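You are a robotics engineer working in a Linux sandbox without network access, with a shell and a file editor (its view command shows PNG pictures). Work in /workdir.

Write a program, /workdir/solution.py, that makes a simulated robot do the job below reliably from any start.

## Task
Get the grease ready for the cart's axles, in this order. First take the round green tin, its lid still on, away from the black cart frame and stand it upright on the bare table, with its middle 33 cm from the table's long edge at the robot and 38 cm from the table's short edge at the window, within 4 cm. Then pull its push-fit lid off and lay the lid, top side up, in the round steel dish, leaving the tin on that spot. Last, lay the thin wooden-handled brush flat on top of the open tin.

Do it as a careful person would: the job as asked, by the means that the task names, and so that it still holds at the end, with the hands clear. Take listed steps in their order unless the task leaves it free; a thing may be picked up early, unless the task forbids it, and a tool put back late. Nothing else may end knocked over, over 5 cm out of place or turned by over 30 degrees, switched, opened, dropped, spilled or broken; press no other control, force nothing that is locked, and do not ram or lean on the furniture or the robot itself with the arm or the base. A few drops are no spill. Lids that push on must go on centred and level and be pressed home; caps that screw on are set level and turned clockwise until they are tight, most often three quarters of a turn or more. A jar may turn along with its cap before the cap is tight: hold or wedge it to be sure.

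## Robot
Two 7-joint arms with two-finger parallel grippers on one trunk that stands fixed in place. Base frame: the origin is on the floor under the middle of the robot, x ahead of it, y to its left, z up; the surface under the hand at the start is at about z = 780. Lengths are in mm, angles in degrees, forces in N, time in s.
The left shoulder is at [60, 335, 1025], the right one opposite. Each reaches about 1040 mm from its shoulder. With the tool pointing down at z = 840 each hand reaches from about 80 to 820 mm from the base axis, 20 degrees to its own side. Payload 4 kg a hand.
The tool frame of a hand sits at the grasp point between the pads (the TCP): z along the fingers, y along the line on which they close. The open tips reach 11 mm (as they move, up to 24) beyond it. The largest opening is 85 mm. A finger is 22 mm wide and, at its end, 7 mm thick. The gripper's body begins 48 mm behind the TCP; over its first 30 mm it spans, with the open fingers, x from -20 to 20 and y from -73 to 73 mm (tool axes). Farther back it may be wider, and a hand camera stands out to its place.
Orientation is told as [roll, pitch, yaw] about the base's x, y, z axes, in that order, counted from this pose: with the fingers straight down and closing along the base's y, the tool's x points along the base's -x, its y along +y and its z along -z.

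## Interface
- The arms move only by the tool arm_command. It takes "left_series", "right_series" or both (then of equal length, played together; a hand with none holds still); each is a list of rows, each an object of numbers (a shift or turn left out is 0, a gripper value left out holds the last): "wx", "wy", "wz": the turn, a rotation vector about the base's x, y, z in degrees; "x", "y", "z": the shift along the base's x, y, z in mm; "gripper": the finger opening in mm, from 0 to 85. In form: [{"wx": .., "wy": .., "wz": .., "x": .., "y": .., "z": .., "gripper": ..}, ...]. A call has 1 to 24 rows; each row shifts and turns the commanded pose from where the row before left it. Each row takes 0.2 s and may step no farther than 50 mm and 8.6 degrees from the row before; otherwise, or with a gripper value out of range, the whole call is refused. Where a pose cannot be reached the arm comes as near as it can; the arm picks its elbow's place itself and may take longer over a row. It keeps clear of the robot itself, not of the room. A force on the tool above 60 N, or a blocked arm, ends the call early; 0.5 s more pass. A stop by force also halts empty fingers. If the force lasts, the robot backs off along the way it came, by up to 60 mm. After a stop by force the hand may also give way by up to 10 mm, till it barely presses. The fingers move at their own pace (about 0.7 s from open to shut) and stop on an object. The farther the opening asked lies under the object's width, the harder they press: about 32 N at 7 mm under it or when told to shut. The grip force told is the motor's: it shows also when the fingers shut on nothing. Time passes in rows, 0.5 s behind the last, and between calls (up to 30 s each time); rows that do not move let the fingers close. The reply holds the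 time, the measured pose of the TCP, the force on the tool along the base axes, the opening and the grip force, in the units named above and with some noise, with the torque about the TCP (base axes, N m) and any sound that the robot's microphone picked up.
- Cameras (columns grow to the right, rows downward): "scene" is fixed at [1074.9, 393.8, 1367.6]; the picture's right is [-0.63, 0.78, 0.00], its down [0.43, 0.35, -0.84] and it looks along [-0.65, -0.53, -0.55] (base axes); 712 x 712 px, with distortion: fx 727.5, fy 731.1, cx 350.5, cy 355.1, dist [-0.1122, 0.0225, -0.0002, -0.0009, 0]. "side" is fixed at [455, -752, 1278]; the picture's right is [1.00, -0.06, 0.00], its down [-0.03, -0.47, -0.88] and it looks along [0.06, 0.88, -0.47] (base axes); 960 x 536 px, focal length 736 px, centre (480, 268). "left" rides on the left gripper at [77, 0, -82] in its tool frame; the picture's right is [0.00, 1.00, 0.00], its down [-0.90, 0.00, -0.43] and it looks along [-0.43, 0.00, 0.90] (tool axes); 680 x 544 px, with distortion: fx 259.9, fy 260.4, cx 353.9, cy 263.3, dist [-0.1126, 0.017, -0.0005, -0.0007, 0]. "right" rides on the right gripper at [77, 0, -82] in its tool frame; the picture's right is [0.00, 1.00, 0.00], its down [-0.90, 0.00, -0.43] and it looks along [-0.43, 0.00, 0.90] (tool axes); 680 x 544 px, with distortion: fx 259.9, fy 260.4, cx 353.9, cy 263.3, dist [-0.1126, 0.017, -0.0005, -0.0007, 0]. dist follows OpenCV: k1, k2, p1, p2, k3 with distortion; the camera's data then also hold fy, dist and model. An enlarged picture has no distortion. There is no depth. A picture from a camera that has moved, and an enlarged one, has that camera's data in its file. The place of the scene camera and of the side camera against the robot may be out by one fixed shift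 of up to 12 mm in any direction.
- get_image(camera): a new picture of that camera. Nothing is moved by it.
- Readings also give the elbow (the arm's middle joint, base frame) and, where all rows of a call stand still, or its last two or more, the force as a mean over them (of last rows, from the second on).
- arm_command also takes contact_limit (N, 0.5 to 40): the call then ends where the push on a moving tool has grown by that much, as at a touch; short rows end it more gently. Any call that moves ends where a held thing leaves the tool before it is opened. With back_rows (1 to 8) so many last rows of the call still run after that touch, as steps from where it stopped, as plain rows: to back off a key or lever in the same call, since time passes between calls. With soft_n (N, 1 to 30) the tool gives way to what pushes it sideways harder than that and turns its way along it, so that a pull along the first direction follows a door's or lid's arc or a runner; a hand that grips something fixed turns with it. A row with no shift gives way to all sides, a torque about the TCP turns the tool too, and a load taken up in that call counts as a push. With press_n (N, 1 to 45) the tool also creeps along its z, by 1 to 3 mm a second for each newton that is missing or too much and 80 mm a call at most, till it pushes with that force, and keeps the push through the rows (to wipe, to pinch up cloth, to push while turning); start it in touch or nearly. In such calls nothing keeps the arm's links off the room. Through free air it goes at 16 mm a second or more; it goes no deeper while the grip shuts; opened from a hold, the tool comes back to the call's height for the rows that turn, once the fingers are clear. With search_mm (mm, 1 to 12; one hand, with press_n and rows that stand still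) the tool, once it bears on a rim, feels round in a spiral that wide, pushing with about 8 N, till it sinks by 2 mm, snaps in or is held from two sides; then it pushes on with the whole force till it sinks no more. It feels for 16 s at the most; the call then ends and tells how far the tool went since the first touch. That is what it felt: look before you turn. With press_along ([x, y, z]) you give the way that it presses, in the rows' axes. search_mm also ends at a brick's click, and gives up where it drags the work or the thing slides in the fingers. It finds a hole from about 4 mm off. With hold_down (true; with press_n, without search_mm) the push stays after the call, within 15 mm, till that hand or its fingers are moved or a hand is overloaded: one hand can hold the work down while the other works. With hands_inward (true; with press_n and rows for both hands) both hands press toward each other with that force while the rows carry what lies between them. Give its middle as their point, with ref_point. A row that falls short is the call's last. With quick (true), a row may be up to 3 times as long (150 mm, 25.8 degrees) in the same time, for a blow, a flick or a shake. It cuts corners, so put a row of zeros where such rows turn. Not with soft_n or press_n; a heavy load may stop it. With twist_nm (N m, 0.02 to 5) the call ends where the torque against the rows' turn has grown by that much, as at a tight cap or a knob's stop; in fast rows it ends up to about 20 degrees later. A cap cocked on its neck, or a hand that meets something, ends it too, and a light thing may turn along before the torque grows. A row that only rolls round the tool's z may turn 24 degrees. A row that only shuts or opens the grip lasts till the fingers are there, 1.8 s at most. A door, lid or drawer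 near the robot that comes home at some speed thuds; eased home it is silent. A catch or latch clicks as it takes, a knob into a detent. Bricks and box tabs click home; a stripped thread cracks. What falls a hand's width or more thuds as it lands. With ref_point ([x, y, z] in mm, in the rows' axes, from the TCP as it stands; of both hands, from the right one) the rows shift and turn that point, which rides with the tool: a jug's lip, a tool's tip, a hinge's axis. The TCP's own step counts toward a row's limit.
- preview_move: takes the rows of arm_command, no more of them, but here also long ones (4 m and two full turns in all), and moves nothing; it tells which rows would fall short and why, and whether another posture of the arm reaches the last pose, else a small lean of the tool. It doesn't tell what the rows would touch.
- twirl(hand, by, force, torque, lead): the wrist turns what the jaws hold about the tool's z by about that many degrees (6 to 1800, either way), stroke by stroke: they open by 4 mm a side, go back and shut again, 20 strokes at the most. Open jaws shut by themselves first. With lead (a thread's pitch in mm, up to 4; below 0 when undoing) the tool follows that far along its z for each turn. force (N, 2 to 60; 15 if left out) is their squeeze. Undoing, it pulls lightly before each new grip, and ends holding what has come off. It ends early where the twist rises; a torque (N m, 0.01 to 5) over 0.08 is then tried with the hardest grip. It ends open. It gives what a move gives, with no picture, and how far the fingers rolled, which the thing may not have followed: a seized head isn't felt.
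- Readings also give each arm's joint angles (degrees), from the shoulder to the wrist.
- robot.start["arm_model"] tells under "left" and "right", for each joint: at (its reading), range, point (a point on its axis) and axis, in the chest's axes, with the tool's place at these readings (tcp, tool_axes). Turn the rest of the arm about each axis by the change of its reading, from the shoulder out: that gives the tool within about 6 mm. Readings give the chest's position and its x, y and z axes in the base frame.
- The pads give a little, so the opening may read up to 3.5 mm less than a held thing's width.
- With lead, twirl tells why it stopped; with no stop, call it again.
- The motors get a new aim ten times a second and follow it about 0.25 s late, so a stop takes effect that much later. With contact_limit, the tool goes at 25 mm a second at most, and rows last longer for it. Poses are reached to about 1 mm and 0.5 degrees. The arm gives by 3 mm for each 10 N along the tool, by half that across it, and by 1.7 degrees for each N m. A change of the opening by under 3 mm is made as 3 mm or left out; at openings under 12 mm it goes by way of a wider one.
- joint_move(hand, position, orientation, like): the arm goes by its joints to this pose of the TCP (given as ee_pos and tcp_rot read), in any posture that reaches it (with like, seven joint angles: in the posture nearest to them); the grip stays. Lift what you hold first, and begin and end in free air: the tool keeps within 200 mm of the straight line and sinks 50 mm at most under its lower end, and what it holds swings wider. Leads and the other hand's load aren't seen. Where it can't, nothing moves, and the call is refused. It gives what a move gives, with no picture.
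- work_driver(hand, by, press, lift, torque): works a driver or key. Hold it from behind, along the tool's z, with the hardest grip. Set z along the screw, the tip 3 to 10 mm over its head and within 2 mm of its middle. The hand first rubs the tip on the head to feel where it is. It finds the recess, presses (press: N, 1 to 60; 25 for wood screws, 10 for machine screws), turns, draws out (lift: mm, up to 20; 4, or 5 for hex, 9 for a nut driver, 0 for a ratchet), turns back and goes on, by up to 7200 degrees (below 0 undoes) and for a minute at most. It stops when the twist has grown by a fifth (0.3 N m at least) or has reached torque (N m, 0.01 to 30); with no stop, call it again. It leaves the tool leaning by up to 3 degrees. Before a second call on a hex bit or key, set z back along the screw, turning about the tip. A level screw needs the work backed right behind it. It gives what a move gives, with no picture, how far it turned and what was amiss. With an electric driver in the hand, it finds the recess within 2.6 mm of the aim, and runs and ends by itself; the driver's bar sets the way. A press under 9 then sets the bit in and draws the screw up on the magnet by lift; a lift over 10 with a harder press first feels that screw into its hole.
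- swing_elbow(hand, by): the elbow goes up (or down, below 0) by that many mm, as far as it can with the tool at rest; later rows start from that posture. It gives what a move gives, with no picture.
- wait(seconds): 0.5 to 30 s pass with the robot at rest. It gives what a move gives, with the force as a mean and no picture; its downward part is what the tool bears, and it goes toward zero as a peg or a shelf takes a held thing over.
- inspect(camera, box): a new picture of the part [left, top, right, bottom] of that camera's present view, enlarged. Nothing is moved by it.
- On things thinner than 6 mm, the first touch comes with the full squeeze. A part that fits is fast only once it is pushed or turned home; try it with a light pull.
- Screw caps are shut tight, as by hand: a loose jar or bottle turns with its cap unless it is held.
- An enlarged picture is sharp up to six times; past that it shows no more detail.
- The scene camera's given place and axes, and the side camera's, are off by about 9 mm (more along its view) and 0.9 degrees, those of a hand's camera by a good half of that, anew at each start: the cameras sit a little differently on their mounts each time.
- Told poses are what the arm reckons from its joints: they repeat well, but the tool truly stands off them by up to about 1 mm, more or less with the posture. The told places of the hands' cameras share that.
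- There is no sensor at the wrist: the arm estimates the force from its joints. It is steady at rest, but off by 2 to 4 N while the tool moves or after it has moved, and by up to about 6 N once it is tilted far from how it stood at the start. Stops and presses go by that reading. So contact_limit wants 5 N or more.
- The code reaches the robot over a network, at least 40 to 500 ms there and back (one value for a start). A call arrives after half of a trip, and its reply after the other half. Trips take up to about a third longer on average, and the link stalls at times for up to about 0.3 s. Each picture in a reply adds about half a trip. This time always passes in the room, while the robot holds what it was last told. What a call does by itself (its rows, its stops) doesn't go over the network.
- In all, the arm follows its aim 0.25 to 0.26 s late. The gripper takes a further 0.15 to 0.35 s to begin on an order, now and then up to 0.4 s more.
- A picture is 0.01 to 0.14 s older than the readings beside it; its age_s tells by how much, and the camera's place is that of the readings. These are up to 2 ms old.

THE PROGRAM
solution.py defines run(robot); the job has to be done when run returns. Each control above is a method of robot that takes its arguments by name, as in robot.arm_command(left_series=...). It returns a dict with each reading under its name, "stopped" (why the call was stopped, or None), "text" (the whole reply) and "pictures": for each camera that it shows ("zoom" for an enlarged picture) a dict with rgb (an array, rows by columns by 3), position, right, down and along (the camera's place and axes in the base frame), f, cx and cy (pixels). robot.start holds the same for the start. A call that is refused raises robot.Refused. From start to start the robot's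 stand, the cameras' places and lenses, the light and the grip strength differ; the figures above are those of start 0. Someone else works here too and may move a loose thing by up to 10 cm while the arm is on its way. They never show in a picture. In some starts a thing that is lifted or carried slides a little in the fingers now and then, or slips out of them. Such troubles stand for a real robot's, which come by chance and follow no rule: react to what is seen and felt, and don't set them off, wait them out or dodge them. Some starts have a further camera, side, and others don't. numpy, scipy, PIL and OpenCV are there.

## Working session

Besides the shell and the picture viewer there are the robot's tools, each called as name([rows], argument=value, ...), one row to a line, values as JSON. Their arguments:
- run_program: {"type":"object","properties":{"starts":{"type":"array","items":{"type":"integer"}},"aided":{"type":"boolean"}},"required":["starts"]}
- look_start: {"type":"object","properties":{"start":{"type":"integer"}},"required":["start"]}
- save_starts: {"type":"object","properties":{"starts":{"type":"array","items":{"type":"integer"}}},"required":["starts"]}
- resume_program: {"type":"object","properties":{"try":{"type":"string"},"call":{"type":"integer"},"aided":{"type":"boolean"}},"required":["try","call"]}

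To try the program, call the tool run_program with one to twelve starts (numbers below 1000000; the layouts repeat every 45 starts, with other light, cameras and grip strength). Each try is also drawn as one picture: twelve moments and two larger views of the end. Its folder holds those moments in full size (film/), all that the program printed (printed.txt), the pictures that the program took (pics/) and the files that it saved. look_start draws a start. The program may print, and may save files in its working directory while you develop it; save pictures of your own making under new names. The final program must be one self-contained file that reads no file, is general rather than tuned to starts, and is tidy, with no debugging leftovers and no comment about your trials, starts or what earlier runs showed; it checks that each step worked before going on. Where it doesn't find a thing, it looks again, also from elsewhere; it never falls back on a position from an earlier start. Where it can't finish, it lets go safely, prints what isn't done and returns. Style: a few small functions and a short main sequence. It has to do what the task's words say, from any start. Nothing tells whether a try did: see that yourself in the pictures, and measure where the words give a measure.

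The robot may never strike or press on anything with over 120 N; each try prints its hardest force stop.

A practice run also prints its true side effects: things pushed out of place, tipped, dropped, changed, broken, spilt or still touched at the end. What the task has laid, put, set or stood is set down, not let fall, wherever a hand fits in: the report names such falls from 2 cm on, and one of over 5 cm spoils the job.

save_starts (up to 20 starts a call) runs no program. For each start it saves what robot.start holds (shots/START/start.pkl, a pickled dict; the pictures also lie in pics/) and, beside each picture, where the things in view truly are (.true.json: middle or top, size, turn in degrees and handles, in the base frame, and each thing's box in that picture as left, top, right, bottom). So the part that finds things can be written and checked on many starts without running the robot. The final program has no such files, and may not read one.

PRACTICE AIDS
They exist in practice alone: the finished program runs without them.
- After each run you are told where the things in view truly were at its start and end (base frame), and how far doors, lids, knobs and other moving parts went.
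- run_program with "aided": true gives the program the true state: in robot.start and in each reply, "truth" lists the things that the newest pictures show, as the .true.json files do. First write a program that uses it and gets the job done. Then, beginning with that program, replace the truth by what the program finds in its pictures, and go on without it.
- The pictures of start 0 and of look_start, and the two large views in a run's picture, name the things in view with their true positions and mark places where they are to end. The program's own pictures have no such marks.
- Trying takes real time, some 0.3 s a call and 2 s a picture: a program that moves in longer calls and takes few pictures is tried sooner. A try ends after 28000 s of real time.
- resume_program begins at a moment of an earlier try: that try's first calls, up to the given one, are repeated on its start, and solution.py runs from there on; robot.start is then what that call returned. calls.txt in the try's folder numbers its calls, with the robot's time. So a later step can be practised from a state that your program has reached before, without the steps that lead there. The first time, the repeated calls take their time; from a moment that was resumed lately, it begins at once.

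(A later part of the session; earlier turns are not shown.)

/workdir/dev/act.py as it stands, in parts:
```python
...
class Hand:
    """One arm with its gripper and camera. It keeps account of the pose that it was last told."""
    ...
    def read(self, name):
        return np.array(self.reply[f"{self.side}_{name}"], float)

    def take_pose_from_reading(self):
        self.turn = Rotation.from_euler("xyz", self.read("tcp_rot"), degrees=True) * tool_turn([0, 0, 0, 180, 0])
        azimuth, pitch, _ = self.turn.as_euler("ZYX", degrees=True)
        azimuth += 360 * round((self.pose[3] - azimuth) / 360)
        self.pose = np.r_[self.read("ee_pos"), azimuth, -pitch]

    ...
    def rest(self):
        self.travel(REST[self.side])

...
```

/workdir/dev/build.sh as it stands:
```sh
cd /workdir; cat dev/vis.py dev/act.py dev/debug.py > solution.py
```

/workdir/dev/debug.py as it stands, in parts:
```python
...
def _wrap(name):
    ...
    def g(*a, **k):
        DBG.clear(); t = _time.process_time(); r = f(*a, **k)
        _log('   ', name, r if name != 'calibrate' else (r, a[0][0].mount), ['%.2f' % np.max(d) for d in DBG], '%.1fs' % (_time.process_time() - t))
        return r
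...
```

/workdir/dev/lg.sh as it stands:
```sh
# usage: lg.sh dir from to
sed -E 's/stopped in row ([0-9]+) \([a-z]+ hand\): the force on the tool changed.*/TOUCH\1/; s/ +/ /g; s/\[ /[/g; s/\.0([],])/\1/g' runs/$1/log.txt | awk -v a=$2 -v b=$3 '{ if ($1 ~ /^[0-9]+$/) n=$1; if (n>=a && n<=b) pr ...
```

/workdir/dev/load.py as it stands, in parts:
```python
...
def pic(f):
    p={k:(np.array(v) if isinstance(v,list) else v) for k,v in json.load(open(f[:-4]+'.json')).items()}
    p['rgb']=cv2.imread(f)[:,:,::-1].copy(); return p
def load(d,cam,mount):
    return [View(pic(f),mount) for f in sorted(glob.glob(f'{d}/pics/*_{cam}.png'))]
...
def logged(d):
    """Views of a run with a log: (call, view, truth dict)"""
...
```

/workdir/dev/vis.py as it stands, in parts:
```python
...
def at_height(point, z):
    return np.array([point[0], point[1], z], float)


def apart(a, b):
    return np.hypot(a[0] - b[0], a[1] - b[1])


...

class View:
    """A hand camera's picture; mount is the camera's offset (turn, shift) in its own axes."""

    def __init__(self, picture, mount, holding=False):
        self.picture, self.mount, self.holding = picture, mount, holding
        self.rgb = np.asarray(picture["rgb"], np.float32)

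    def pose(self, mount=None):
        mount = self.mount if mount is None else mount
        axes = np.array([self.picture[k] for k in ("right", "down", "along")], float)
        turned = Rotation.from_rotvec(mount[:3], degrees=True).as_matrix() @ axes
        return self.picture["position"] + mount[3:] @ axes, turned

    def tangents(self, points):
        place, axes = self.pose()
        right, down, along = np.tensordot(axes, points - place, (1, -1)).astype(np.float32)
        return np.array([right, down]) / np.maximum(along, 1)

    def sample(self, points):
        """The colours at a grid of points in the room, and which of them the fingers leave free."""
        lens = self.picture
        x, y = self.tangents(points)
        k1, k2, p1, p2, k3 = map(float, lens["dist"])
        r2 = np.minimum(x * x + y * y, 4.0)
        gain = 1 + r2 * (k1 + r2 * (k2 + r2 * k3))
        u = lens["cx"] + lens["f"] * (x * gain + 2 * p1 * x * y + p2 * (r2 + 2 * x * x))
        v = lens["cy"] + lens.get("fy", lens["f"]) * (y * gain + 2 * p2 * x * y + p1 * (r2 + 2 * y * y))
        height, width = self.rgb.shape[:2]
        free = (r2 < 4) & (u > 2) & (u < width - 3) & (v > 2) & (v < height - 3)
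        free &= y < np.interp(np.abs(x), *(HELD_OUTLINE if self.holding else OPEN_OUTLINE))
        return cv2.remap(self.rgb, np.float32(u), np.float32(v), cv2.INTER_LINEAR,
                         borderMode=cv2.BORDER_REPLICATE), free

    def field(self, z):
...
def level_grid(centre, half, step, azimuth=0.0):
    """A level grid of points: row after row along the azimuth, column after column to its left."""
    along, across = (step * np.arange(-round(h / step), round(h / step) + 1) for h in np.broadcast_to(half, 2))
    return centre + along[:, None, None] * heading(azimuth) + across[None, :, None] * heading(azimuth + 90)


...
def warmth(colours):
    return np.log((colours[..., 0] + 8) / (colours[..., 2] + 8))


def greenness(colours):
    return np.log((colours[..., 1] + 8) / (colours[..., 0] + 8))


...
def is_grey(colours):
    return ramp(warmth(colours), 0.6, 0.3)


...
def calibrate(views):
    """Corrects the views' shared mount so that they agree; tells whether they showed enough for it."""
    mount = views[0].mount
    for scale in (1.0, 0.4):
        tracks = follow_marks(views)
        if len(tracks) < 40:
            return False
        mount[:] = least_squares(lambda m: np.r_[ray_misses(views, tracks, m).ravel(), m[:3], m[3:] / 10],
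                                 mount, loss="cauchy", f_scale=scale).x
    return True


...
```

```bash
cd /workdir && python -c "
import pickle, numpy as np
np.set_printoptions(precision=0, suppress=True, linewidth=200)
for k in range(45):
    s=pickle.load(open(f'shots/{k}/start.pkl','rb')); print(k, 'L', np.array(s['left_joint angles']), np.array(s['left_ee_pos']), 'R', np.array(s['right_joint angles']), np.array(s['right_ee_pos']), np.array(s['right_tcp_rot']))
"
```

```text
0 L [ -4.  19. -42.  85.  13.  80. 142.] [ 435.  150. 1061.] R [-36.  20. -75.  84.  19.  90. 141.] [ 406. -216. 1118.] [0. 0. 0.]
1 L [ -4.  15. -36.  84.   9.  84. 148.] [ 426.  172. 1092.] R [-40.  19. -76.  90.  18.  86. 143.] [ 400. -227. 1095.] [ 0. -0. -0.]
2 L [ -5.  18. -21.  84.   7.  79. 163.] [ 482.  251. 1057.] R [-16.  14. -49.  78.  10.  93. 149.] [ 416. -197. 1144.] [ 0. -0. -0.]
3 L [-12.  20. -52.  82.  16.  86. 140.] [ 431.  161. 1094.] R [-24.  30. -60.  81.  26.  84. 144.] [ 492. -232. 1052.] [ 0. -0.  0.]
4 L [  5.  17. -28.  86.   8.  79. 146.] [ 435.  150. 1060.] R [-25.  18. -64.  82.  16.  89. 143.] [ 416. -196. 1115.] [ 0.  0. -0.]
5 L [  8.  14. -23.  75.   6.  92. 150.] [ 431.  160. 1135.] R [-32.  30. -69.  82.  28.  87. 144.] [ 480. -255. 1071.] [0. 0. 0.]
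6 L [  5.  14. -25.  79.   6.  88. 150.] [ 429.  165. 1115.] R [-27.  22. -69.  86.  21.  86. 138.] [ 418. -190. 1089.] [0. 0. 0.]
7 L [ -2.  16. -34.  84.   9.  84. 147.] [ 429.  166. 1087.] R [-26.  22. -68.  88.  20.  84. 138.] [ 418. -190. 1078.] [0. 0. 0.]
8 L [ 19.   8. -20.  80.   3.  93. 142.] [ 357.  120. 1148.] R [-44.  26. -94.  82.  27.  98. 134.] [ 394. -238. 1145.] [ 0. -0.  0.]
9 L [  6.  14. -25.  78.   6.  89. 150.] [ 430.  164. 1120.] R [-35.  33. -73.  87.  31.  84. 141.] [ 476. -262. 1041.] [0. 0. 0.]
10 L [ 16.  22. -23.  79.   8.  80. 142.] [ 449.   96. 1055.] R [-48.  31. -87.  83.  31.  94. 145.] [ 446. -312. 1106.] [0. 0. 0.]
11 L [  6.  18. -31.  79.   9.  85. 144.] [ 440.  134. 1089.] R [-39.  35. -83.  82.  34.  93. 139.] [ 469. -274. 1084.] [ 0.  0. -0.]
12 L [ -8.  28. -41.  78.  18.  81. 147.] [ 509.  191. 1042.] R [ -5.  16. -39.  79.  10.  88. 146.] [ 429. -166. 1114.] [0. 0. 0.]
13 L [ -8.  24. -34.  81.  13.  79. 154.] [ 498.  218. 1043.] R [-36.  35. -80.  82.  34.  91. 138.] [ 476. -262. 1073.] [ 0. -0.  0.]
14 L [-18.  27. -49.  82.  20.  80. 148.] [ 494.  226. 1041.] R [-30.  30. -70.  79.  28.  89. 143.] [ 484. -248. 1080.] [ 0. -0.  0.]
15 L [ 10.  24. -33.  81.  13.  79. 137.] [ 450.   95. 1043.] R [-19.  16. -51.  89.  12.  81. 147.] [ 417. -195. 1077.] [ 0. -0.  0.]
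16 L [  6.  20. -32.  83.  11.  80. 142.] [ 443.  124. 1055.] R [-42.  18. -77.  90.  17.  86. 145.] [ 397. -233. 1098.] [ 0. -0.  0.]
17 L [ -0.  13. -30.  76.   7.  92. 151.] [ 424.  178. 1138.] R [ -4.  19. -42.  83.  12.  83. 142.] [ 434. -150. 1077.] [0. 0. 0.]
18 L [ -3.  20. -43.  78.  13.  87. 141.] [ 438.  141. 1096.] R [-28.  22. -70.  89.  21.  84. 138.] [ 417. -194. 1076.] [0. 0. 0.]
19 L [-21.  30. -57.  82.  25.  82. 144.] [ 496.  220. 1040.] R [ -2.  15. -35.  80.   9.  88. 148.] [ 429. -167. 1110.] [ 0.  0. -0.]
20 L [ 16.  22. -23.  79.   8.  81. 142.] [ 449.   98. 1059.] R [119. -28.  71.  90.  27.  98. 134.] [ 374. -268. 1139.] [ 0. -0.  0.]
21 L [ 14.  20. -24.  68.   8.  94. 144.] [ 446.  112. 1133.] R [-29.  17. -64.  89.  16.  83. 144.] [ 410. -208. 1085.] [ 0. -0.  0.]
22 L [-20.  32. -61.  78.  28.  85. 140.] [ 503.  207. 1052.] R [-16.  31. -55.  78.  25.  84. 142.] [ 506. -197. 1046.] [0. 0. 0.]
23 L [  3.  18. -33.  75.  10.  90. 145.] [ 437.  142. 1117.] R [-29.  30. -68.  80.  28.  87. 143.] [ 486. -245. 1071.] [ 0. -0. -0.]
24 L [  5.  17. -31.  72.   9.  93. 146.] [ 437.  144. 1137.] R [-38.  34. -82.  82.  34.  92. 139.] [ 471. -270. 1082.] [0. 0. 0.]
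25 L [ 32.   9.  -6.  78.   1.  92. 142.] [ 362.  102. 1145.] R [-50.  30. -85.  84.  30.  93. 147.] [ 442. -316. 1103.] [0. 0. 0.]
26 L [  8.  14. -22.  73.   5.  94. 151.] [ 430.  163. 1146.] R [-16.  18. -54.  80.  14.  89. 144.] [ 424. -179. 1116.] [ 0. -0.  0.]
27 L [ -5.  11. -32.  82.   6.  89. 153.] [ 416.  195. 1121.] R [  3.  17. -32.  78.   9.  87. 145.] [ 436. -145. 1104.] [0. 0. 0.]
28 L [ 12.  20. -27.  73.   9.  89. 143.] [ 447.  112. 1108.] R [-37.  30. -75.  81.  29.  91. 145.] [ 469. -274. 1092.] [ 0. -0.  0.]
29 L [  8.  16. -25.  77.   6.  89. 148.] [ 435.  149. 1116.] R [-22.  13. -51.  86.  10.  86. 150.] [ 410. -209. 1103.] [ 0. -0.  0.]
30 L [ 46.  13.   8.  74.  -2.  94. 141.] [ 370.   65. 1146.] R [-46.  33. -88.  81.  33.  96. 142.] [ 450. -304. 1110.] [ 0. -0. -0.]
31 L [  7.  20. -32.  78.  10.  85. 142.] [ 444.  122. 1084.] R [-24.  30. -62.  80.  26.  86. 144.] [ 493. -231. 1062.] [-0.  0.  0.]
32 L [-22.  22. -48.  80.  16.  85. 154.] [ 481.  253. 1082.] R [-15.  27. -47.  80.  19.  81. 148.] [ 498. -216. 1048.] [0. 0. 0.]
33 L [  3.  18. -33.  78.   9.  87. 145.] [ 436.  144. 1103.] R [-31.  21. -72.  88.  20.  86. 139.] [ 413. -202. 1089.] [0. 0. 0.]
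34 L [  0.  13. -28.  82.   6.  86. 152.] [ 423.  180. 1108.] R [-16.  31. -55.  78.  25.  83. 142.] [ 505. -200. 1045.] [0. 0. 0.]
35 L [  4.   8. -17.  80.   2.  92. 159.] [ 407.  214. 1144.] R [  4.  18. -33.  75.  10.  89. 144.] [ 439. -138. 1114.] [ 0. -0. -0.]
36 L [ -0.  15. -32.  83.   8.  84. 148.] [ 428.  167. 1093.] R [-25.  28. -58.  84.  24.  81. 147.] [ 486. -244. 1044.] [0. 0. 0.]
37 L [  8.  15. -23.  79.   6.  88. 150.] [ 432.  156. 1111.] R [-27.  16. -62.  83.  14.  89. 146.] [ 411. -206. 1117.] [ 0.  0. -0.]
38 L [  7.  19. -30.  74.  10.  89. 143.] [ 442.  126. 1110.] R [-29.  22. -72.  83.  20.  90. 138.] [ 416. -197. 1110.] [0. 0. 0.]
39 L [  8.  16. -23.  83.   6.  83. 148.] [ 434.  151. 1081.] R [-42.  32. -78.  89.  32.  84. 142.] [ 462. -287. 1047.] [0. 0. 0.]
40 L [  5.  18. -32.  73.  10.  92. 144.] [ 439.  137. 1125.] R [-41.  18. -77.  90.  18.  86. 144.] [ 398. -231. 1100.] [ 0.  0. -0.]
41 L [-20.  32. -61.  80.  28.  84. 140.] [ 500.  211. 1044.] R [-25.  18. -61.  89.  16.  82. 142.] [ 416. -197. 1073.] [ 0. -0. -0.]
42 L [ 33.   8.  -3.  79.   0.  93. 144.] [ 359.  112. 1149.] R [-35.  34. -76.  84.  33.  87. 140.] [ 477. -259. 1055.] [ 0. -0.  0.]
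43 L [  7.  16. -25.  79.   6.  86. 148.] [ 434.  151. 1102.] R [-26.  16. -62.  78.  14.  94. 146.] [ 413. -203. 1143.] [ 0. -0.  0.]
44 L [  5.  22. -34.  84.  12.  78. 140.] [ 444.  121. 1044.] R [-38.  30. -77.  80.  30.  92. 144.] [ 468. -277. 1097.] [ 0. -0.  0.]
```

```bash
cd /workdir && cat > dev/diag.py <<'EOF'


def run(robot):
    np.set_printoptions(precision=1, suppress=True, linewidth=200)
    left, right = Hand(robot, "left"), Hand(robot, "right")
    def show(tag):
        r = right.reply
        print(tag, r['time'], np.array(r['right_ee_pos']), np.array(r['right_tcp_rot']), 'J', np.array(r['right_joint angles']), 'E', np.array(r['right_elbow']), r.get('stopped'))
    def jm(like):
        try:
            right.reply = robot.joint_move(hand='right', position=right.read('ee_pos').tolist(), orientation=right.read('tcp_rot').tolist(), like=like)
            right.take_pose_from_reading()
        except robot.Refused as e: print('refused', str(e)[:200])
        show('jm')
    show('start')
    jm([-30, 25, -65, 85, 20, 88, 143])
    right.rest(); show('rest')
    j = right.read('joint angles')
    m = j * (1, -1, 1, 1, 1, 1, 1) + 180 * np.array((1, 0, 1, 0, 0, 0, 0))
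    jm(m.tolist())
    jm(j.tolist())
EOF
cat dev/vis.py dev/act.py dev/diag.py > solution.py
```

```text
(no output)
```

resume_program(try="014_start20", call=1)

```text
start 20: the program ran to its end; ended at 33 s after 4 calls; force stops 0; side effects: none; picture: runs/016_start20/film.png
truly, at the start (base frame, mm): grease tin middle [523.0, -289.0, 844.0], turned 90.0 degrees; assembly table right end top [660.0, 140.0, 780.0], turned 90.0 degrees; grease brush middle [770.0, -119.0, 792.0], turned 90.0 degrees; wheel fitting sheet middle [465.0, 135.0, 780.0], its own corners [[583.0, 1.0, 780.0], [563.0, 284.0, 780.0], [347.0, 269.0, 780.0], [367.0, -14.0, 780.0]], 100% lying open; grease tin lid middle [523.0, -289.0, 859.0], turned 90.0 degrees; steel parts dish middle [440.0, -130.0, 809.0], turned 90.0 degrees; lock nut middle [563.0, -218.0, 849.0], turned 90.0 degrees; lock nut middle [383.0, -542.0, 849.0], turned 90.0 degrees
truly, at the end (base frame, mm): grease tin middle [523.0, -289.0, 844.0], turned 90.0 degrees; assembly table right end top [660.0, 140.0, 780.0], turned 90.0 degrees; grease brush middle [770.0, -119.0, 792.0], turned 90.0 degrees; grease tin lid middle [523.0, -289.0, 859.0], turned 90.0 degrees; lock nut middle [563.0, -218.0, 849.0], turned 90.0 degrees; instruction leaflet middle [616.0, -468.0, 797.0], its own corners [[681.0, -634.0, 790.0], [757.0, -361.0, 788.0], [551.0, -302.0, 806.0], [475.0, -576.0, 801.0]], 100% lying open; rear axle assembly middle [668.0, -471.0, 798.0], turned 80.0 degrees; steel parts dish middle [440.0, -130.0, 809.0], turned 90.0 degrees; lock nut middle [383.0, -542.0, 849.0], turned 90.0 degrees; tow handle middle [812.0, 400.0, 793.0], turned 90.0 degrees; wheel fitting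 sheet middle [465.0, 135.0, 780.0], its own corners [[583.0, 1.0, 780.0], [563.0, 284.0, 780.0], [347.0, 269.0, 780.0], [367.0, -14.0, 780.0]], 100% lying open; cart chassis middle [773.0, -549.0, 857.0], turned 90.0 degrees; flattened carton middle [718.0, -665.0, 784.0], turned 90.0 degrees
start 2.8 [ 374.5 -268.4 1138.8] [ 0.  -0.1  0. ] J [118.7 -28.1  71.1  90.3  26.9  98.5 134.3] E [ 161.1 -495.1 1399. ] None
jm 11.3 [ 374.  -268.3 1138.5] [-0.1 -0.3  0.2] J [-55.8   6.4 -73.6  87.5   6.3  90.4 162.6] E [  74.9 -369.1 1443.9] None
rest 15.9 [ 559.8 -329.5 1001.1] [  -0.2   25.4 -110.3] J [-40.9  31.5 -40.9  86.5  -5.1  62.2  77.5] E [ 218.9 -477.  1385.9] None
jm 24.4 [ 559.7 -329.5 1001.2] [  -0.2   25.3 -110.4] J [131.9 -32.2 131.6  88.8  -1.2  62.   75.9] E [ 219. -483. 1384.] None
jm 33.0 [ 559.6 -329.4 1000.8] [  -0.3   25.1 -110.5] J [-39.7  31.  -39.1  86.4  -6.1  62.4  78. ] E [ 219.9 -472.2 1387. ] None
```

```bash
cd /workdir && sh dev/lg.sh 014_start23 34 62 150 | grep -v "^[0-9]* t" ; cat dev/t_all2.py; cat dev/load.py
```

```text
52 get_image left tin [711, 197, 798] y89 t0 brush [820, -69, 792] y90 t0 tin lid [472, -136, 876] y88 t2 dish [490, -80, 809] y90 t0
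 find_dish None ['0.14'] 0.1s
54 get_image left tin [711, 197, 798] y89 t0 brush [820, -69, 792] y90 t0 tin lid [474, -130, 950] y88 t2 dish [490, -80, 809] y90 t0
 find_dish None ['0.28'] 0.1s
57 get_image left tin [711, 197, 798] y89 t0 brush [820, -69, 792] y90 t0 tin lid [502, -4, 990] y-53 t39 dish [490, -80, 809] y90 t0
 find_dish None ['0.46'] 0.2s
59 get_image left tin [711, 197, 798] y89 t0 brush [820, -69, 792] y90 t0 tin lid [693, 47, 930] y-38 t39 dish [490, -80, 809] y90 t0
 find_dish [491.4 -81. 830. ] ['0.74'] 0.1s
61 get_image left tin [711, 197, 798] y89 t0 brush [820, -69, 792] y90 t0 tin lid [441, -153, 907] y88 t2 dish [490, -80, 809] y90 t0
 find_dish None ['0.27'] 0.1s
from load import *
import sys,vis
from multiprocessing import Pool
cv2.setNumThreads(1)
np.set_printoptions(precision=1,suppress=True,linewidth=220,floatmode='fixed')
what=sys.argv[1]
M=pickle.load(open('dev/mounts.pkl','rb'))
def items(d):
    if os.path.exists(d+'/log.txt'):
        R=logged(d); t0=[T['tin'] for _,_,T in R if 'tin' in T]
        if not t0: return
        for n,v,T in R:
            T.setdefault('dish',t0[0]+(-83,159,0,0)); yield v,T
    else:
        for cam in ('left','right'):
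            for f,v in zip(sorted(glob.glob(f'{d}/pics/*_{cam}.png')),load(d,cam,M[d,cam])):
                v.file=f; yield v,{'tin':tr(d,'grease tin'),'tin lid':tr(d,'grease tin lid'),'dish':tr(d,'steel parts dish')}
def job(d):
    out=[]
    for v,T in items(d):
        DBG.clear()
        if what=='dish': p=find_dish(v); t=at_height(T['dish'],830)
        if what=='lid':
            p=find_lid(v); t=T['tin lid'][:3]+(0,0,4.5) if 'tin lid' in T else None
            if v.holding: continue
        if what=='open':
            p=find_open_tin(v); t=None
            if 'tin' in T and ('tin lid' not in T or apart(T['tin'],T['tin lid'])>50): t=T['tin'][:3]+(0,0,16)
        vis_=0; dist=0
        if t is not None:
            r={'dish':74,'lid':37,'open':33}[what]
            vis_=v.sample(t+r*heading(np.arange(0,360,10.))[None])[1].mean(); c=v.pose()[0]; dist=apart(c,t)/(c[2]-t[2])
        ok=p is not None and t is not None and apart(p,t)<30
        out.append((v.file,float(DBG[-1]),ok,p is not None,vis_,dist,(p-t) if ok else p))
    return out
dirs=[d for g in sys.argv[2:] for d in sorted(glob.glob('runs/'+g))]
R=sum(Pool(2).map(job,dirs),[])
good=[r for r in R if r[4]>0.85 and r[5]<0.8]
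print(what,'well visible',len(good),'found',sum(r[2] for r in good),'scores',np.percentile([r[1] for r in good],[0,5,25,50])*100)
for r in good:
    if not r[2] or r[1]<0.6: print('  weak',r[0][5:],'%.2f vis %.2f slant %.2f'%(r[1],r[4],r[5]),r[6])
E=np.array([r[6] for r in good if r[2] and r[5]<0.5]); print(' err mean',E.mean(0),'max',np.abs(E).max(0))
for r in good:
    if r[2] and r[5]<0.5 and (abs(r[6][2])>3 or np.hypot(*r[6][:2])>2.5): print("  off",r[0][5:],"%.2f vis %.2f slant %.2f"%(r[1],r[4],r[5]),r[6])
fp=[r for r in R if r[3] and not r[2]]; print(' false',len(fp),'of',len(R),'; best score where unseen',np.sort([r[1] for r in R if r[4]<0.3 or r[5]>2])[-5:]*100)
for r in fp[:12]: print('  false',r[0][5:],'%.2f vis %.2f slant %.2f'%(r[1],r[4],r[5]),r[6])
import glob,json,cv2,numpy as np,pickle,os
from vis import *
def pic(f):
    p={k:(np.array(v) if isinstance(v,list) else v) for k,v in json.load(open(f[:-4]+'.json')).items()}
    p['rgb']=cv2.imread(f)[:,:,::-1].copy(); return p
def load(d,cam,mount):
    return [View(pic(f),mount) for f in sorted(glob.glob(f'{d}/pics/*_{cam}.png'))]
def tr(d,name):
    T=pickle.load(open(d+'/truth.pkl','rb'))
    t=[t for t in T if t['name']==name][0]; return np.array(t.get('centre',t.get('top')))
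import re
def logged(d):
    """Views of a run with a log: (call, view, truth dict)"""
    L=open(d+'/log.txt').read().split('\n')
    fs=[f for f in sorted(glob.glob(d+'/pics/*.png')) if not f.split('/')[-1].startswith('000') and 'zoom' not in f]
    mounts={'left':np.zeros(6),'right':np.zeros(6)}; hold={'L':False,'R':False}; out=[]; T={}; cam='left'
    for l in L:
        w=l.split()
        if len(w)>2 and w[1]=='get_image':
            cam=w[2]; T={}
            for n,c,y in re.findall(r'(tin lid|tin|brush|dish) \[([^]]*)\] y(-?\d+)',l): T[n]=np.r_[eval(c),float(y)]
            f=fs[len(out)]; v=View(pic(f),mounts[cam],hold[cam[0].upper()]); v.file=f; v.cam=cam
            out.append((int(w[0]),v,T))
        elif len(w)>2 and w[2] in 'LR' and ' w ' in l:
            hold[w[2]]=3<float(l.split(' w ')[1].split()[0])<80
        elif w and w[0]=='calibrate':
            mounts[cam][:]=eval(re.search(r'array\((\[.*?\])\)',l).group(1))
    return out
```

```bash
cd /workdir && export OMP_NUM_THREADS=1 OPENBLAS_NUM_THREADS=1 && cat > dev/t_dishcol.py <<'EOF'
import sys; sys.path.insert(0,'dev')
from load import *
np.set_printoptions(precision=2,suppress=True,linewidth=220,floatmode='fixed')
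# warmth inside the dish vs round it, per run and camera
for d in sorted(glob.glob('runs/01[0-4]*')):
    if not os.path.exists(d+'/log.txt'): continue
    R=logged(d); S={}
    for n,v,T in R:
        if 'dish' not in T or ('tin lid' in T and apart(T['tin lid'],T['dish'])<50 and not v.holding): continue
        t=at_height(T['dish'],830); c=v.pose()[0]
        if apart(c,t)/(c[2]-t[2])>1: continue
        g=level_grid(t,130,2.0); col,free=v.sample(g); r=np.linalg.norm((g-t)[...,:2],axis=2)
        if free[r<70].mean()<0.7: continue
        w=warmth(col)
        S.setdefault(v.cam,[]).append([np.mean(is_grey(col)[(r<70)&free]),*np.percentile(w[(r<70)&free],[25,50,75]),np.median(w[(r>85)&free]),np.median(greenness(col)[(r<70)&free]), np.median(warmth(v.rgb[480:,280:420]))])
    for c in S: print(d[5:],c,np.median(S[c],0),'min fill %.2f'%np.min(S[c],0)[0])
EOF
timeout 500 python dev/t_dishcol.py
```

```text
011_start11 right [ 1.00  0.06  0.10  0.12  0.18 -0.03  0.09] min fill 1.00
011_start13 right [ 1.00 -0.02  0.00  0.03  0.16 -0.01 -0.01] min fill 1.00
011_start5 right [ 1.00 -0.06 -0.03  0.00  0.12 -0.00 -0.06] min fill 1.00
011_start6 right [ 1.00 -0.06  0.01  0.04  0.09 -0.02 -0.08] min fill 1.00
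011_start6 left [ 1.00 -0.13 -0.07 -0.00  0.00  0.03 -0.17] min fill 1.00
013_start0 right [ 1.00  0.09  0.12  0.15  0.21 -0.04  0.06] min fill 0.98
013_start0 left [ 0.99  0.10  0.13  0.17  0.15 -0.04  0.07] min fill 0.99
013_start11 right [ 1.00  0.06  0.10  0.12  0.16 -0.03  0.09] min fill 1.00
013_start11 left [ 0.99  0.04  0.09  0.15  0.06 -0.02  0.10] min fill 0.98
013_start13 right [ 1.00 -0.02  0.00  0.03  0.16 -0.01 -0.01] min fill 1.00
013_start13 left [ 1.00 -0.07 -0.04  0.00  0.11  0.00 -0.09] min fill 1.00
013_start19 right [ 1.00  0.08  0.11  0.14  0.18 -0.04  0.06] min fill 1.00
013_start5 right [ 1.00 -0.06 -0.03  0.00  0.11 -0.00 -0.06] min fill 1.00
013_start5 left [ 1.00 -0.07 -0.03  0.01  0.11  0.00 -0.08] min fill 1.00
014_start19 right [ 1.00  0.08  0.11  0.14  0.17 -0.04  0.06] min fill 1.00
014_start19 left [1.00 0.02 0.05 0.09 0.16 0.00 0.01] min fill 1.00
014_start20 right [ 1.00  0.05  0.07  0.11  0.15 -0.02  0.02] min fill 1.00
014_start21 right [ 1.00 -0.06 -0.03 -0.02  0.06  0.02 -0.06] min fill 1.00
014_start21 left [ 1.00 -0.08 -0.05 -0.02 -0.05  0.01 -0.06] min fill 1.00
014_start22 right [ 1.00 -0.05  0.01  0.03  0.06  0.00 -0.01] min fill 1.00
014_start22 left [ 1.00 -0.06  0.00  0.03  0.03  0.02  0.04] min fill 1.00
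014_start23 right [ 0.99  0.14  0.16  0.20  0.35 -0.05  0.17] min fill 0.98
014_start23 left [ 0.40  0.41  0.50  0.58  0.68 -0.25  0.39] min fill 0.31
014_start24 right [ 1.00 -0.06 -0.03 -0.01  0.07  0.00 -0.09] min fill 1.00
014_start24 left [ 1.00 -0.07 -0.03  0.01  0.07  0.01 -0.08] min fill 1.00
```

```bash
cd /workdir && export OMP_NUM_THREADS=1 OPENBLAS_NUM_THREADS=1 && cat > dev/t_cast.py <<'EOF'
import sys; sys.path.insert(0,'dev')
from load import *
np.set_printoptions(precision=2,suppress=True,linewidth=220,floatmode='fixed')
def cast(rgb):
    p=np.float32(rgb[480:,280:420]).reshape(-1,3); m=np.median(p,0); return np.array([warmth(m),greenness(m),m.mean()/100])
for d in ['runs/014_start23','runs/014_start22','runs/013_start0']:
    print(d, ' '.join('%d%s%s:%.2f/%.2f/%.1f'%(n,v.cam[0],'*'*v.holding,*cast(v.rgb)) for n,v,T in logged(d)[:26]))
C=np.array([cast(pic(glob.glob(f'shots/{k}/pics/*_{c}.png')[0])['rgb']) for k in range(45) for c in ('left','right')])
print(np.percentile(C,[0,5,50,95,100],axis=0))
R=logged('runs/014_start23')
ims=[v.rgb[:,:,::-1].astype(np.uint8) for n,v,T in R if n in (2,8,52,54)]
cv2.imwrite('/tmp/c.png',cv2.resize(np.vstack([np.hstack(ims[:2]),np.hstack(ims[2:])]),None,fx=0.7,fy=0.7,interpolation=cv2.INTER_AREA))
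EOF
timeout 500 python dev/t_cast.py
```

```text
runs/014_start23 2l:0.45/-0.22/0.1 4l:0.56/-0.29/0.1 6l:0.53/-0.28/0.1 8l:0.31/-0.17/1.7 11r:0.15/-0.04/0.2 13r:0.24/-0.11/0.2 15r:0.21/-0.07/0.3 17r:0.15/-0.06/0.6 19r:0.14/-0.05/0.7 27r:0.09/-0.01/1.4 29r:0.09/-0.01/1.5 32r:0.11/-0.02/1.0 52l*:0.40/-0.19/0.7 54l*:0.41/-0.22/0.6 57l*:0.49/-0.26/0.1 59l*:0.50/-0.29/0.1 61l*:0.39/-0.20/0.6 63l*:0.32/-0.17/1.6 65l*:0.41/-0.20/0.4 67l*:0.38/-0.20/0.1 69l*:0.55/-0.26/0.1 71l*:0.33/-0.17/1.7 85l:0.39/-0.20/0.6 86l:0.39/-0.19/0.6 93l*:0.34/-0.16/1.5 95l*:0.37/-0.18/0.7
runs/014_start22 2l:-0.20/0.08/0.2 4l:-0.05/0.05/0.1 6l:0.00/0.00/0.3 8l:0.05/0.00/0.1 11r:-0.10/0.04/0.2 13r:0.00/0.00/0.2 15r:0.03/0.00/0.3 17r:0.02/0.00/0.4 19r:-0.02/0.02/0.6 27r:-0.01/0.01/0.7 29r:-0.01/0.01/0.7 32r:-0.06/0.03/0.6 51l*:0.00/0.00/0.1 53l*:0.04/0.00/0.1 55l*:0.10/-0.05/0.1 60l:0.04/0.00/0.2 62l:0.04/0.00/0.2 64l:-0.20/0.11/0.5 73l*:0.03/0.03/0.3 80l:0.00/0.03/0.3
runs/013_start0 2l:0.13/-0.04/0.1 4l:0.23/-0.09/0.1 6l:0.14/-0.03/0.2 8l:0.10/-0.03/0.2 11r:0.08/-0.03/1.8 13r:0.02/0.01/0.8 15r:0.10/-0.03/1.2 17r:0.08/-0.02/1.1 19r:0.04/-0.01/1.6 30r:0.04/-0.01/1.6 32r:0.04/-0.01/1.6 40r:0.03/0.02/1.2 42r:0.03/0.02/1.1 45r:0.04/0.01/1.0 64l*:0.07/-0.02/1.1 69l:0.04/0.00/1.1 71l:0.08/0.00/0.3 73l:-0.04/0.04/0.2 82l*:0.14/-0.04/0.1 89l:0.11/-0.03/0.2
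[[-0.30 -0.36  0.03]
 [-0.18 -0.11  0.05]
 [-0.04  0.00  0.15]
 [ 0.18  0.08  0.76]
 [ 0.50  0.16  1.13]]
```

View /tmp/c.png

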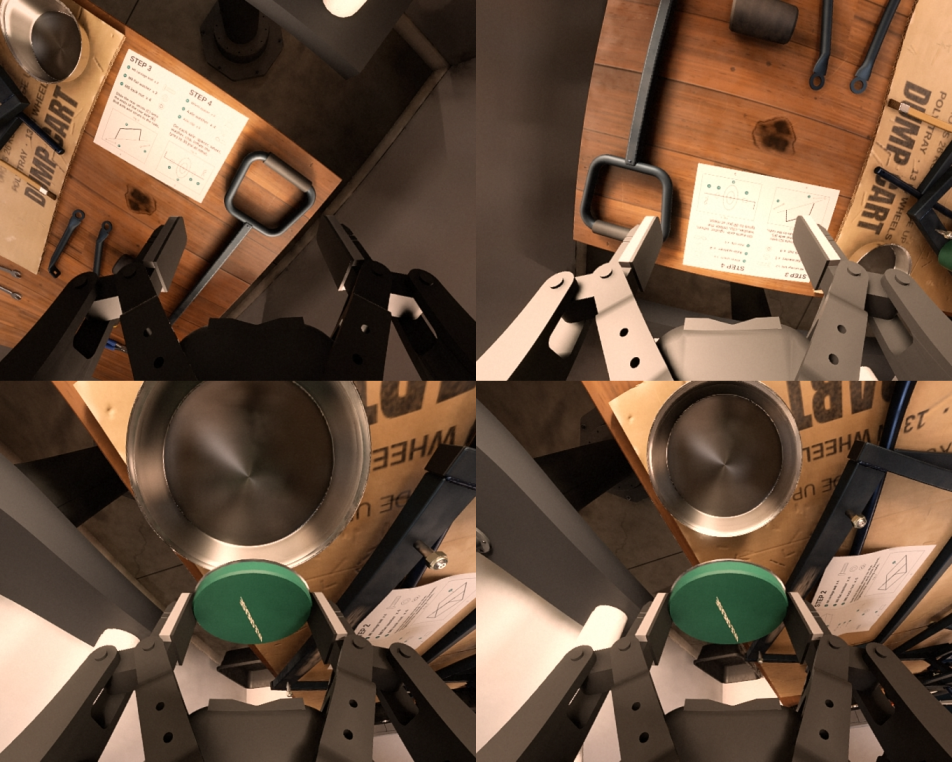

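```bash
cd /workdir && export OMP_NUM_THREADS=1 OPENBLAS_NUM_THREADS=1 && cat dev/cache_b.py dev/t_b10.py && cat > dev/t_patch.py <<'EOF'
import sys; sys.path.insert(0,'dev')
from load import *
P=[pic(glob.glob(f'shots/{k}/pics/*_{c}.png')[0]) for k in range(45) for c in ('left','right')]
print({p['rgb'].shape for p in P}, np.percentile([[p['f'],p['cx'],p['cy']] for p in P],[0,100],axis=0))
T=[]
for p in P[:90]:
    im=p['rgb'][400:,200:500,::-1].copy(); im=np.uint8(255*(im/255.)**0.5); cv2.rectangle(im,(90,94),(190,143),(0,0,255),2); T.append(cv2.resize(im,(120,58),interpolation=cv2.INTER_AREA))
cv2.imwrite('/tmp/c.png',np.vstack([np.hstack(T[i:i+9]) for i in range(0,90,9)]))
EOF
timeout 500 python dev/t_patch.py
```

```text
from bdata import *
import sys
out=[]
for f,v,t in brush_views(sys.argv[1:]):
    if v.pose()[0][2]<930: continue
    out.append((f[6:].replace('start','').replace('pics/','')[:-4],v.picture,v.mount.copy(),t))
pickle.dump(out,open('/tmp/bviews.pkl','wb')); print(len(out))
from bdata import *
import sys,vis
from multiprocessing import Pool
cv2.setNumThreads(1)
np.set_printoptions(precision=2,suppress=True,linewidth=220,floatmode='fixed')
D=pickle.load(open(sys.argv[1] if len(sys.argv)>1 else '/tmp/bviews.pkl','rb'))
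def job(k):
    name,p,mount,t=D[k]; v=View(p,mount)
    s,sl,dist=seen(v,t); z=t[2]+3 if t[2]>805 else TABLE_Z+11
    m,h=v.field(z); true=rev=(0,0,m); false=(0,0,m); T=at_height(t,z)
    for az in range(0,360,5):
        g=level_grid(m,h,2.0,az); sc=brush_scores(*v.sample(g),2.0)
        d=(az-t[3]+180)%360-180
        if abs(d)<=15:
            near=np.linalg.norm(g-T,axis=2)<50; true=max(true,((sc*near).max(),az,g[peak(sc*near)].copy()),key=lambda c:c[0]); sc=sc*~near
        if abs(d)>=165:
            near=np.linalg.norm(g-T+46*heading(t[3]),axis=2)<50; rev=max(rev,((sc*near).max(),az,g[peak(sc*near)].copy()),key=lambda c:c[0]); sc=sc*~near
        if sc.max()>false[0]: false=(sc.max(),az,g[peak(sc)].copy())
    def fine(c): return max(brush_scores(*v.sample(level_grid(c[2],(110,25),1.0,a)),1.0).max() for a in c[1]+np.arange(-5,5.1,1)) if c[0]>0.1 else 0
    coarse=(true[0],rev[0],false[0]); true,rev,false=fine(true),fine(rev),(fine(false),)+false[1:]
    def crop(p,az,txt):
        c,_=v.sample(level_grid(p,(105,30),1.0,az)); im=np.ascontiguousarray(c.transpose(1,0,2)[...,::-1].astype(np.uint8))
        cv2.putText(im,txt,(2,9),0,0.3,(0,255,255),1); return im
    err=None
    if s>0.95 and sl<0.9:
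        b=find_brush(v,z)
        if b is not None: err=np.r_[(b[:3]-T)@heading(t[3]),(b[:3]-T)@heading(t[3]+90),(b[3]-t[3]+180)%360-180]
    return (name,s,sl,dist,true,rev,false[0],crop(T,t[3],'%s %.2f/%.2f'%(name,true,rev)),crop(false[2],false[1],'%s %.2f'%(name,false[0])),err,coarse)
R=Pool(2).map(job,range(len(D)))
G=[r for r in R if r[1]>0.95 and r[2]<0.9]
print(len(R),'views; well seen',len(G),'true',np.percentile([r[4] for r in G],[0,5,10,25,50]),'margin over reversed',np.sort([r[4]-r[5] for r in G])[:8])
print('coarse true',np.percentile([r[10][0] for r in G],[0,5,10,25,50]),'margin rev',np.sort([r[10][0]-r[10][1] for r in G])[:6],'margin false',np.sort([r[10][0]-r[10][2] for r in G])[:6])
print('near',np.sort([r[4] for r in G if r[3]<260])[:12],'false',np.sort([r[6] for r in R])[-10:],'rev',np.sort([r[5] for r in R])[-6:])
for nm,sel in (('near',lambda r:r[3]<260),('far',lambda r:r[3]>=260)):
    E=np.array([r[9] for r in G if r[9] is not None and sel(r)]); print(nm,len(E),'of',sum(map(sel,G)),'err mean',E.mean(0),'max',np.abs(E).max(0))
ims=[r[7] for r in sorted(G,key=lambda r:r[4])[:12]]+[r[7] for r in sorted(G,key=lambda r:r[4]-r[5])[:6]]+[r[8] for r in sorted(R,key=lambda r:-r[6])[:12]]
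cv2.imwrite('t1.png',np.vstack([np.hstack(ims[i:i+6]) for i in range(0,len(ims),6)]))
{(544, 680, 3)} [[259.9 353.9 263.3]
 [259.9 353.9 263.3]]
```

View /tmp/c.png

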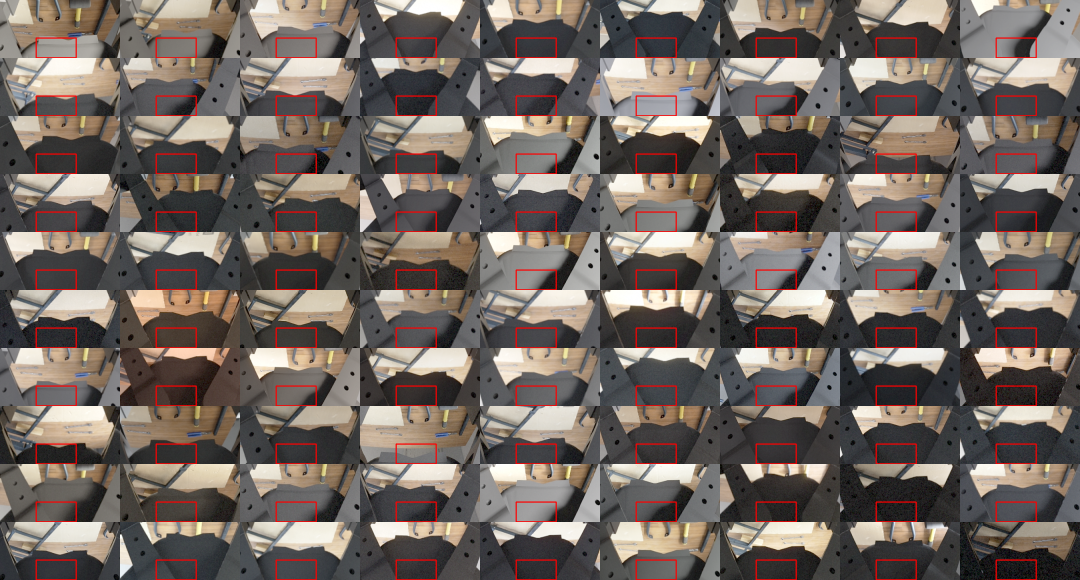

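```bash
cd /workdir && export OMP_NUM_THREADS=1 OPENBLAS_NUM_THREADS=1 && cat > dev/t_mount.py <<'EOF'
import sys; sys.path.insert(0,'dev')
from load import *
np.set_printoptions(precision=1,suppress=True,linewidth=220,floatmode='fixed')
out=[];ims={}
for k in range(45):
    s=pickle.load(open(f'shots/{k}/start.pkl','rb'))
    for c in ('left','right'):
        p=s['pictures'][c]
        R=(Rotation.from_euler('xyz',s[c+'_tcp_rot'],degrees=True)*Rotation.from_euler('ZYX',[180,0,180],degrees=True)).as_matrix()
        pos=R.T@(np.array(p['position'])-s[c+'_ee_pos']); al=R.T@p['along']; ri=R.T@p['right']
        out.append([k,c=='right',*pos,np.degrees(np.arctan2(-al[0],al[2])),np.degrees(np.arcsin(al[1])),np.degrees(np.arcsin(ri[0]))])
        ims[k,int(c=='right')]=p['rgb']
out=np.array(out); print(np.percentile(out[:,2:],[0,5,50,95,100],axis=0))
o=out[np.argsort(out[:,5])]; print(o[:4]); print(o[-4:])
cv2.imwrite('/tmp/c.png',cv2.resize(np.hstack([np.uint8(255*(ims[int(r[0]),int(r[1])][:,:,::-1]/255.)**0.6) for r in (o[0],o[45],o[-1])]),None,fx=0.6,fy=0.6,interpolation=cv2.INTER_AREA))
EOF
timeout 500 python dev/t_mount.py
```

```text
[[ 73.4  -0.7 -82.9  25.4  -0.2  -0.1]
 [ 75.0  -0.5 -82.6  25.4  -0.1  -0.1]
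 [ 75.9  -0.1 -81.8  25.5  -0.0   0.0]
 [ 77.0   0.4 -81.3  25.6   0.1   0.1]
 [ 79.0   0.5 -74.0  25.6   0.1   0.2]]
[[ 12.0   1.0  77.1  -0.5 -81.8  25.4   0.0   0.1]
 [ 15.0   1.0  76.7  -0.4 -81.7  25.4  -0.0   0.1]
 [ 21.0   0.0  75.2   0.1 -82.5  25.4   0.0   0.0]
 [ 34.0   0.0  75.3   0.1 -82.5  25.4  -0.1  -0.0]]
[[  6.0   1.0  76.5  -0.2 -81.3  25.6  -0.0   0.0]
 [  3.0   0.0  75.5   0.3 -82.4  25.6  -0.1  -0.0]
 [  1.0   1.0  76.9  -0.5 -81.4  25.6   0.0   0.0]
 [  9.0   1.0  77.0  -0.3 -81.4  25.6   0.0   0.1]]
```

View /tmp/c.png

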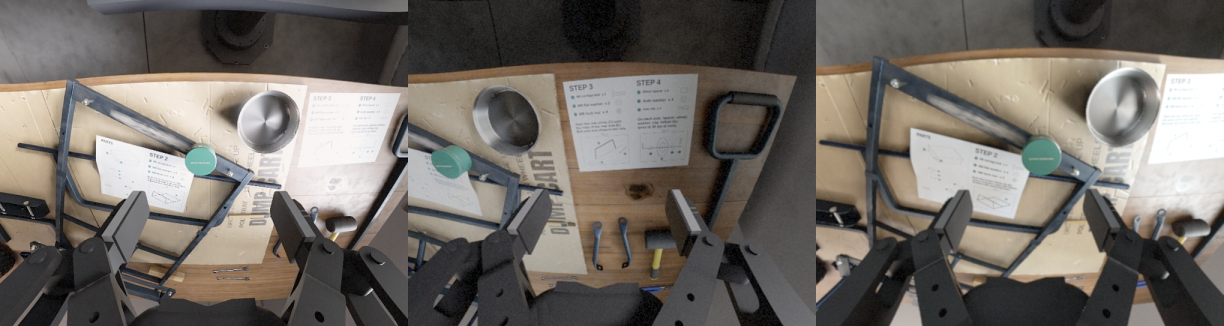

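```bash
cd /workdir && export OMP_NUM_THREADS=1 OPENBLAS_NUM_THREADS=1 && cat dev/bdata.py && python - <<'EOF'
import re
s=open('dev/vis.py').read()
s=s.replace('''class View:
    """A hand camera's picture; mount is the camera's offset (turn, shift) in its own axes."""

    def __init__(self, picture, mount, holding=False):
        self.picture, self.mount, self.holding = picture, mount, holding
        self.rgb = np.asarray(picture["rgb"], np.float32)

    def pose(self, mount=None):
        mount = self.mount if mount is None else mount
''','''class Camera:
    """What its pictures tell of a hand camera: its offset (turn, shift) on the mount, and how it shows grey."""

    def __init__(self):
        self.mount, self.grey = np.zeros(6), np.full(3, 20.0)

    def view(self, picture, holding=False):
        """Takes in a new picture; the grey gripper fills most of its lower edge."""
        self.grey += np.median(picture["rgb"][-25:, 170:-160], (0, 1))
        return View(self, picture, holding)


class View:
    """One picture of a hand camera."""

    def __init__(self, camera, picture, holding):
        self.camera, self.picture, self.holding = camera, picture, holding
        self.rgb = np.asarray(picture["rgb"], np.float32)

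    def pose(self, mount=None):
        mount = self.camera.mount if mount is None else mount
''')
s=s.replace('''        return cv2.remap(self.rgb, np.float32(u), np.float32(v), cv2.INTER_LINEAR,
                         borderMode=cv2.BORDER_REPLICATE), free
''','''        colours = cv2.remap(self.rgb, np.float32(u), np.float32(v), cv2.INTER_LINEAR, borderMode=cv2.BORDER_REPLICATE)
        balance = np.float32(self.camera.grey.mean() / self.camera.grey)
        return np.minimum(colours * balance, 255 * balance.min()), free
''')
s=s.replace("    mount = views[0].mount\n","    mount = views[0].camera.mount\n")
open('dev/vis.py','w').write(s)
s=open('dev/load.py').read()
s=s.replace('''    return [View(pic(f),mount) for f''','''    C=Camera(); C.mount=mount
    return [C.view(pic(f)) for f''')
s=s.replace("mounts={'left':np.zeros(6),'right':np.zeros(6)};","cams={'left':Camera(),'right':Camera()}; [cams[c].view(pic(f'{d}/pics/000_{c}.png')) for c in cams if os.path.exists(f'{d}/pics/000_{c}.png')];")
s=s.replace("v=View(pic(f),mounts[cam],hold[cam[0].upper()])","v=cams[cam].view(pic(f),hold[cam[0].upper()]); v.grey=cams[cam].grey.copy()")
s=s.replace("mounts[cam][:]=eval","cams[cam].mount[:]=eval")
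open('dev/load.py','w').write(s)
s=open('dev/debug.py').read()
s=s.replace("a[0][0].mount","a[0][0].camera.mount")
open('dev/debug.py','w').write(s)
s=open('dev/t_dishcol.py').read()
s=s.replace("np.median(warmth(v.rgb[480:,280:420]))])","warmth(v.grey*100),warmth(v.camera.grey*100)])").replace("    for c in S: print(d[5:],c,np.median(S[c],0),'min fill %.2f'%np.min(S[c],0)[0])","    for c in S: print(d[5:],c,np.median(S[c],0)[[2,4,5,6,7]],'min fill %.2f'%np.min(S[c],0)[0])")
open('dev/t_dishcol.py','w').write(s)
EOF
timeout 500 python dev/t_dishcol.py
```

```text
from load import *
M=pickle.load(open('dev/mounts.pkl','rb'))
def brush_views(globs):
    """(name, view, true x,y,z,az) for every view of the runs in which the brush's place is known"""
    for g in globs:
        for d in sorted(glob.glob('runs/'+g)):
            if os.path.exists(d+'/log.txt'):
                last=None
                for n,v,T in logged(d):
                    last=T.get('brush',last)
                    if last is not None and not v.holding and v.mount.any(): yield v.file,v,last
            else:
                for cam in ('left','right'):
                    for f,v in zip(sorted(glob.glob(f'{d}/pics/*_{cam}.png')),load(d,cam,M[d,cam])):
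                        yield f,v,np.r_[tr(d,'grease brush'),90]
def seen(v,t):
    pts=(at_height(t,t[2]+3)+np.arange(-85,86,5)[:,None]*heading(t[3]))[None]
    c=v.pose()[0]
    return v.sample(pts)[1].mean(),apart(c,t)/(c[2]-t[2]),np.linalg.norm(c-t[:3])
if __name__=='__main__':
    ims=[]
    for f,v,t in brush_views(['008*','010*','011*']):
        s,sl,dist=seen(v,t)
        if s>0.95 and sl<0.6:
            c,_=v.sample(level_grid(at_height(t,t[2]+3),(105,28),1.0,t[3])); im=np.ascontiguousarray(c.transpose(1,0,2)[...,::-1].astype(np.uint8))
            cv2.putText(im,'%s %d'%(f[9:].replace('start','').replace('pics/','')[:-4],dist),(2,9),0,0.3,(0,255,255),1); ims.append(im)
    print(len(ims))
    while len(ims)%6: ims.append(ims[0]*0)
    cv2.imwrite('t1.png',np.vstack([np.hstack(ims[i:i+6]) for i in range(0,len(ims),6)]))
011_start11 right [ 0.03  0.13 -0.02  0.12  0.07] min fill 1.00
011_start13 right [ 0.06  0.21 -0.03 -0.03 -0.07] min fill 1.00
011_start5 right [ 0.06  0.19 -0.03 -0.08 -0.10] min fill 1.00
011_start6 right [ 0.06  0.13 -0.03 -0.09 -0.06] min fill 1.00
011_start6 left [ 0.03  0.05  0.00 -0.14 -0.11] min fill 1.00
013_start0 right [ 0.07  0.17 -0.03  0.08  0.06] min fill 0.99
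013_start0 left [ 0.03  0.10 -0.01  0.12  0.11] min fill 1.00
013_start11 right [ 0.02  0.10 -0.01  0.11  0.08] min fill 1.00
013_start11 left [0.01 0.02 0.00 0.08 0.10] min fill 0.99
013_start13 right [ 0.05  0.21 -0.02 -0.04 -0.06] min fill 1.00
013_start13 left [ 0.02  0.16  0.01 -0.06 -0.06] min fill 1.00
013_start19 right [ 0.07  0.14 -0.04  0.10  0.04] min fill 1.00
013_start5 right [ 0.05  0.18 -0.03 -0.07 -0.09] min fill 1.00
013_start5 left [ 0.01  0.14  0.01 -0.04 -0.04] min fill 1.00
014_start19 right [ 0.06  0.13 -0.03  0.10  0.05] min fill 1.00
014_start19 left [ 0.02  0.13 -0.00  0.03  0.04] min fill 1.00
014_start20 right [ 0.06  0.15 -0.03  0.02  0.01] min fill 1.00
014_start21 right [ 0.04  0.11 -0.01 -0.07 -0.08] min fill 1.00
014_start21 left [ 0.02 -0.02  0.01 -0.05 -0.07] min fill 1.00
014_start22 right [ 0.04  0.08 -0.01 -0.03 -0.03] min fill 1.00
014_start22 left [ 0.03  0.04 -0.01 -0.05 -0.03] min fill 1.00
014_start23 right [ 0.04  0.24 -0.02  0.19  0.14] min fill 1.00
014_start23 left [ 0.13  0.32 -0.06  0.43  0.42] min fill 0.93
014_start24 right [ 0.05  0.14 -0.02 -0.09 -0.11] min fill 1.00
014_start24 left [ 0.01  0.09  0.01 -0.06 -0.04] min fill 1.00
```

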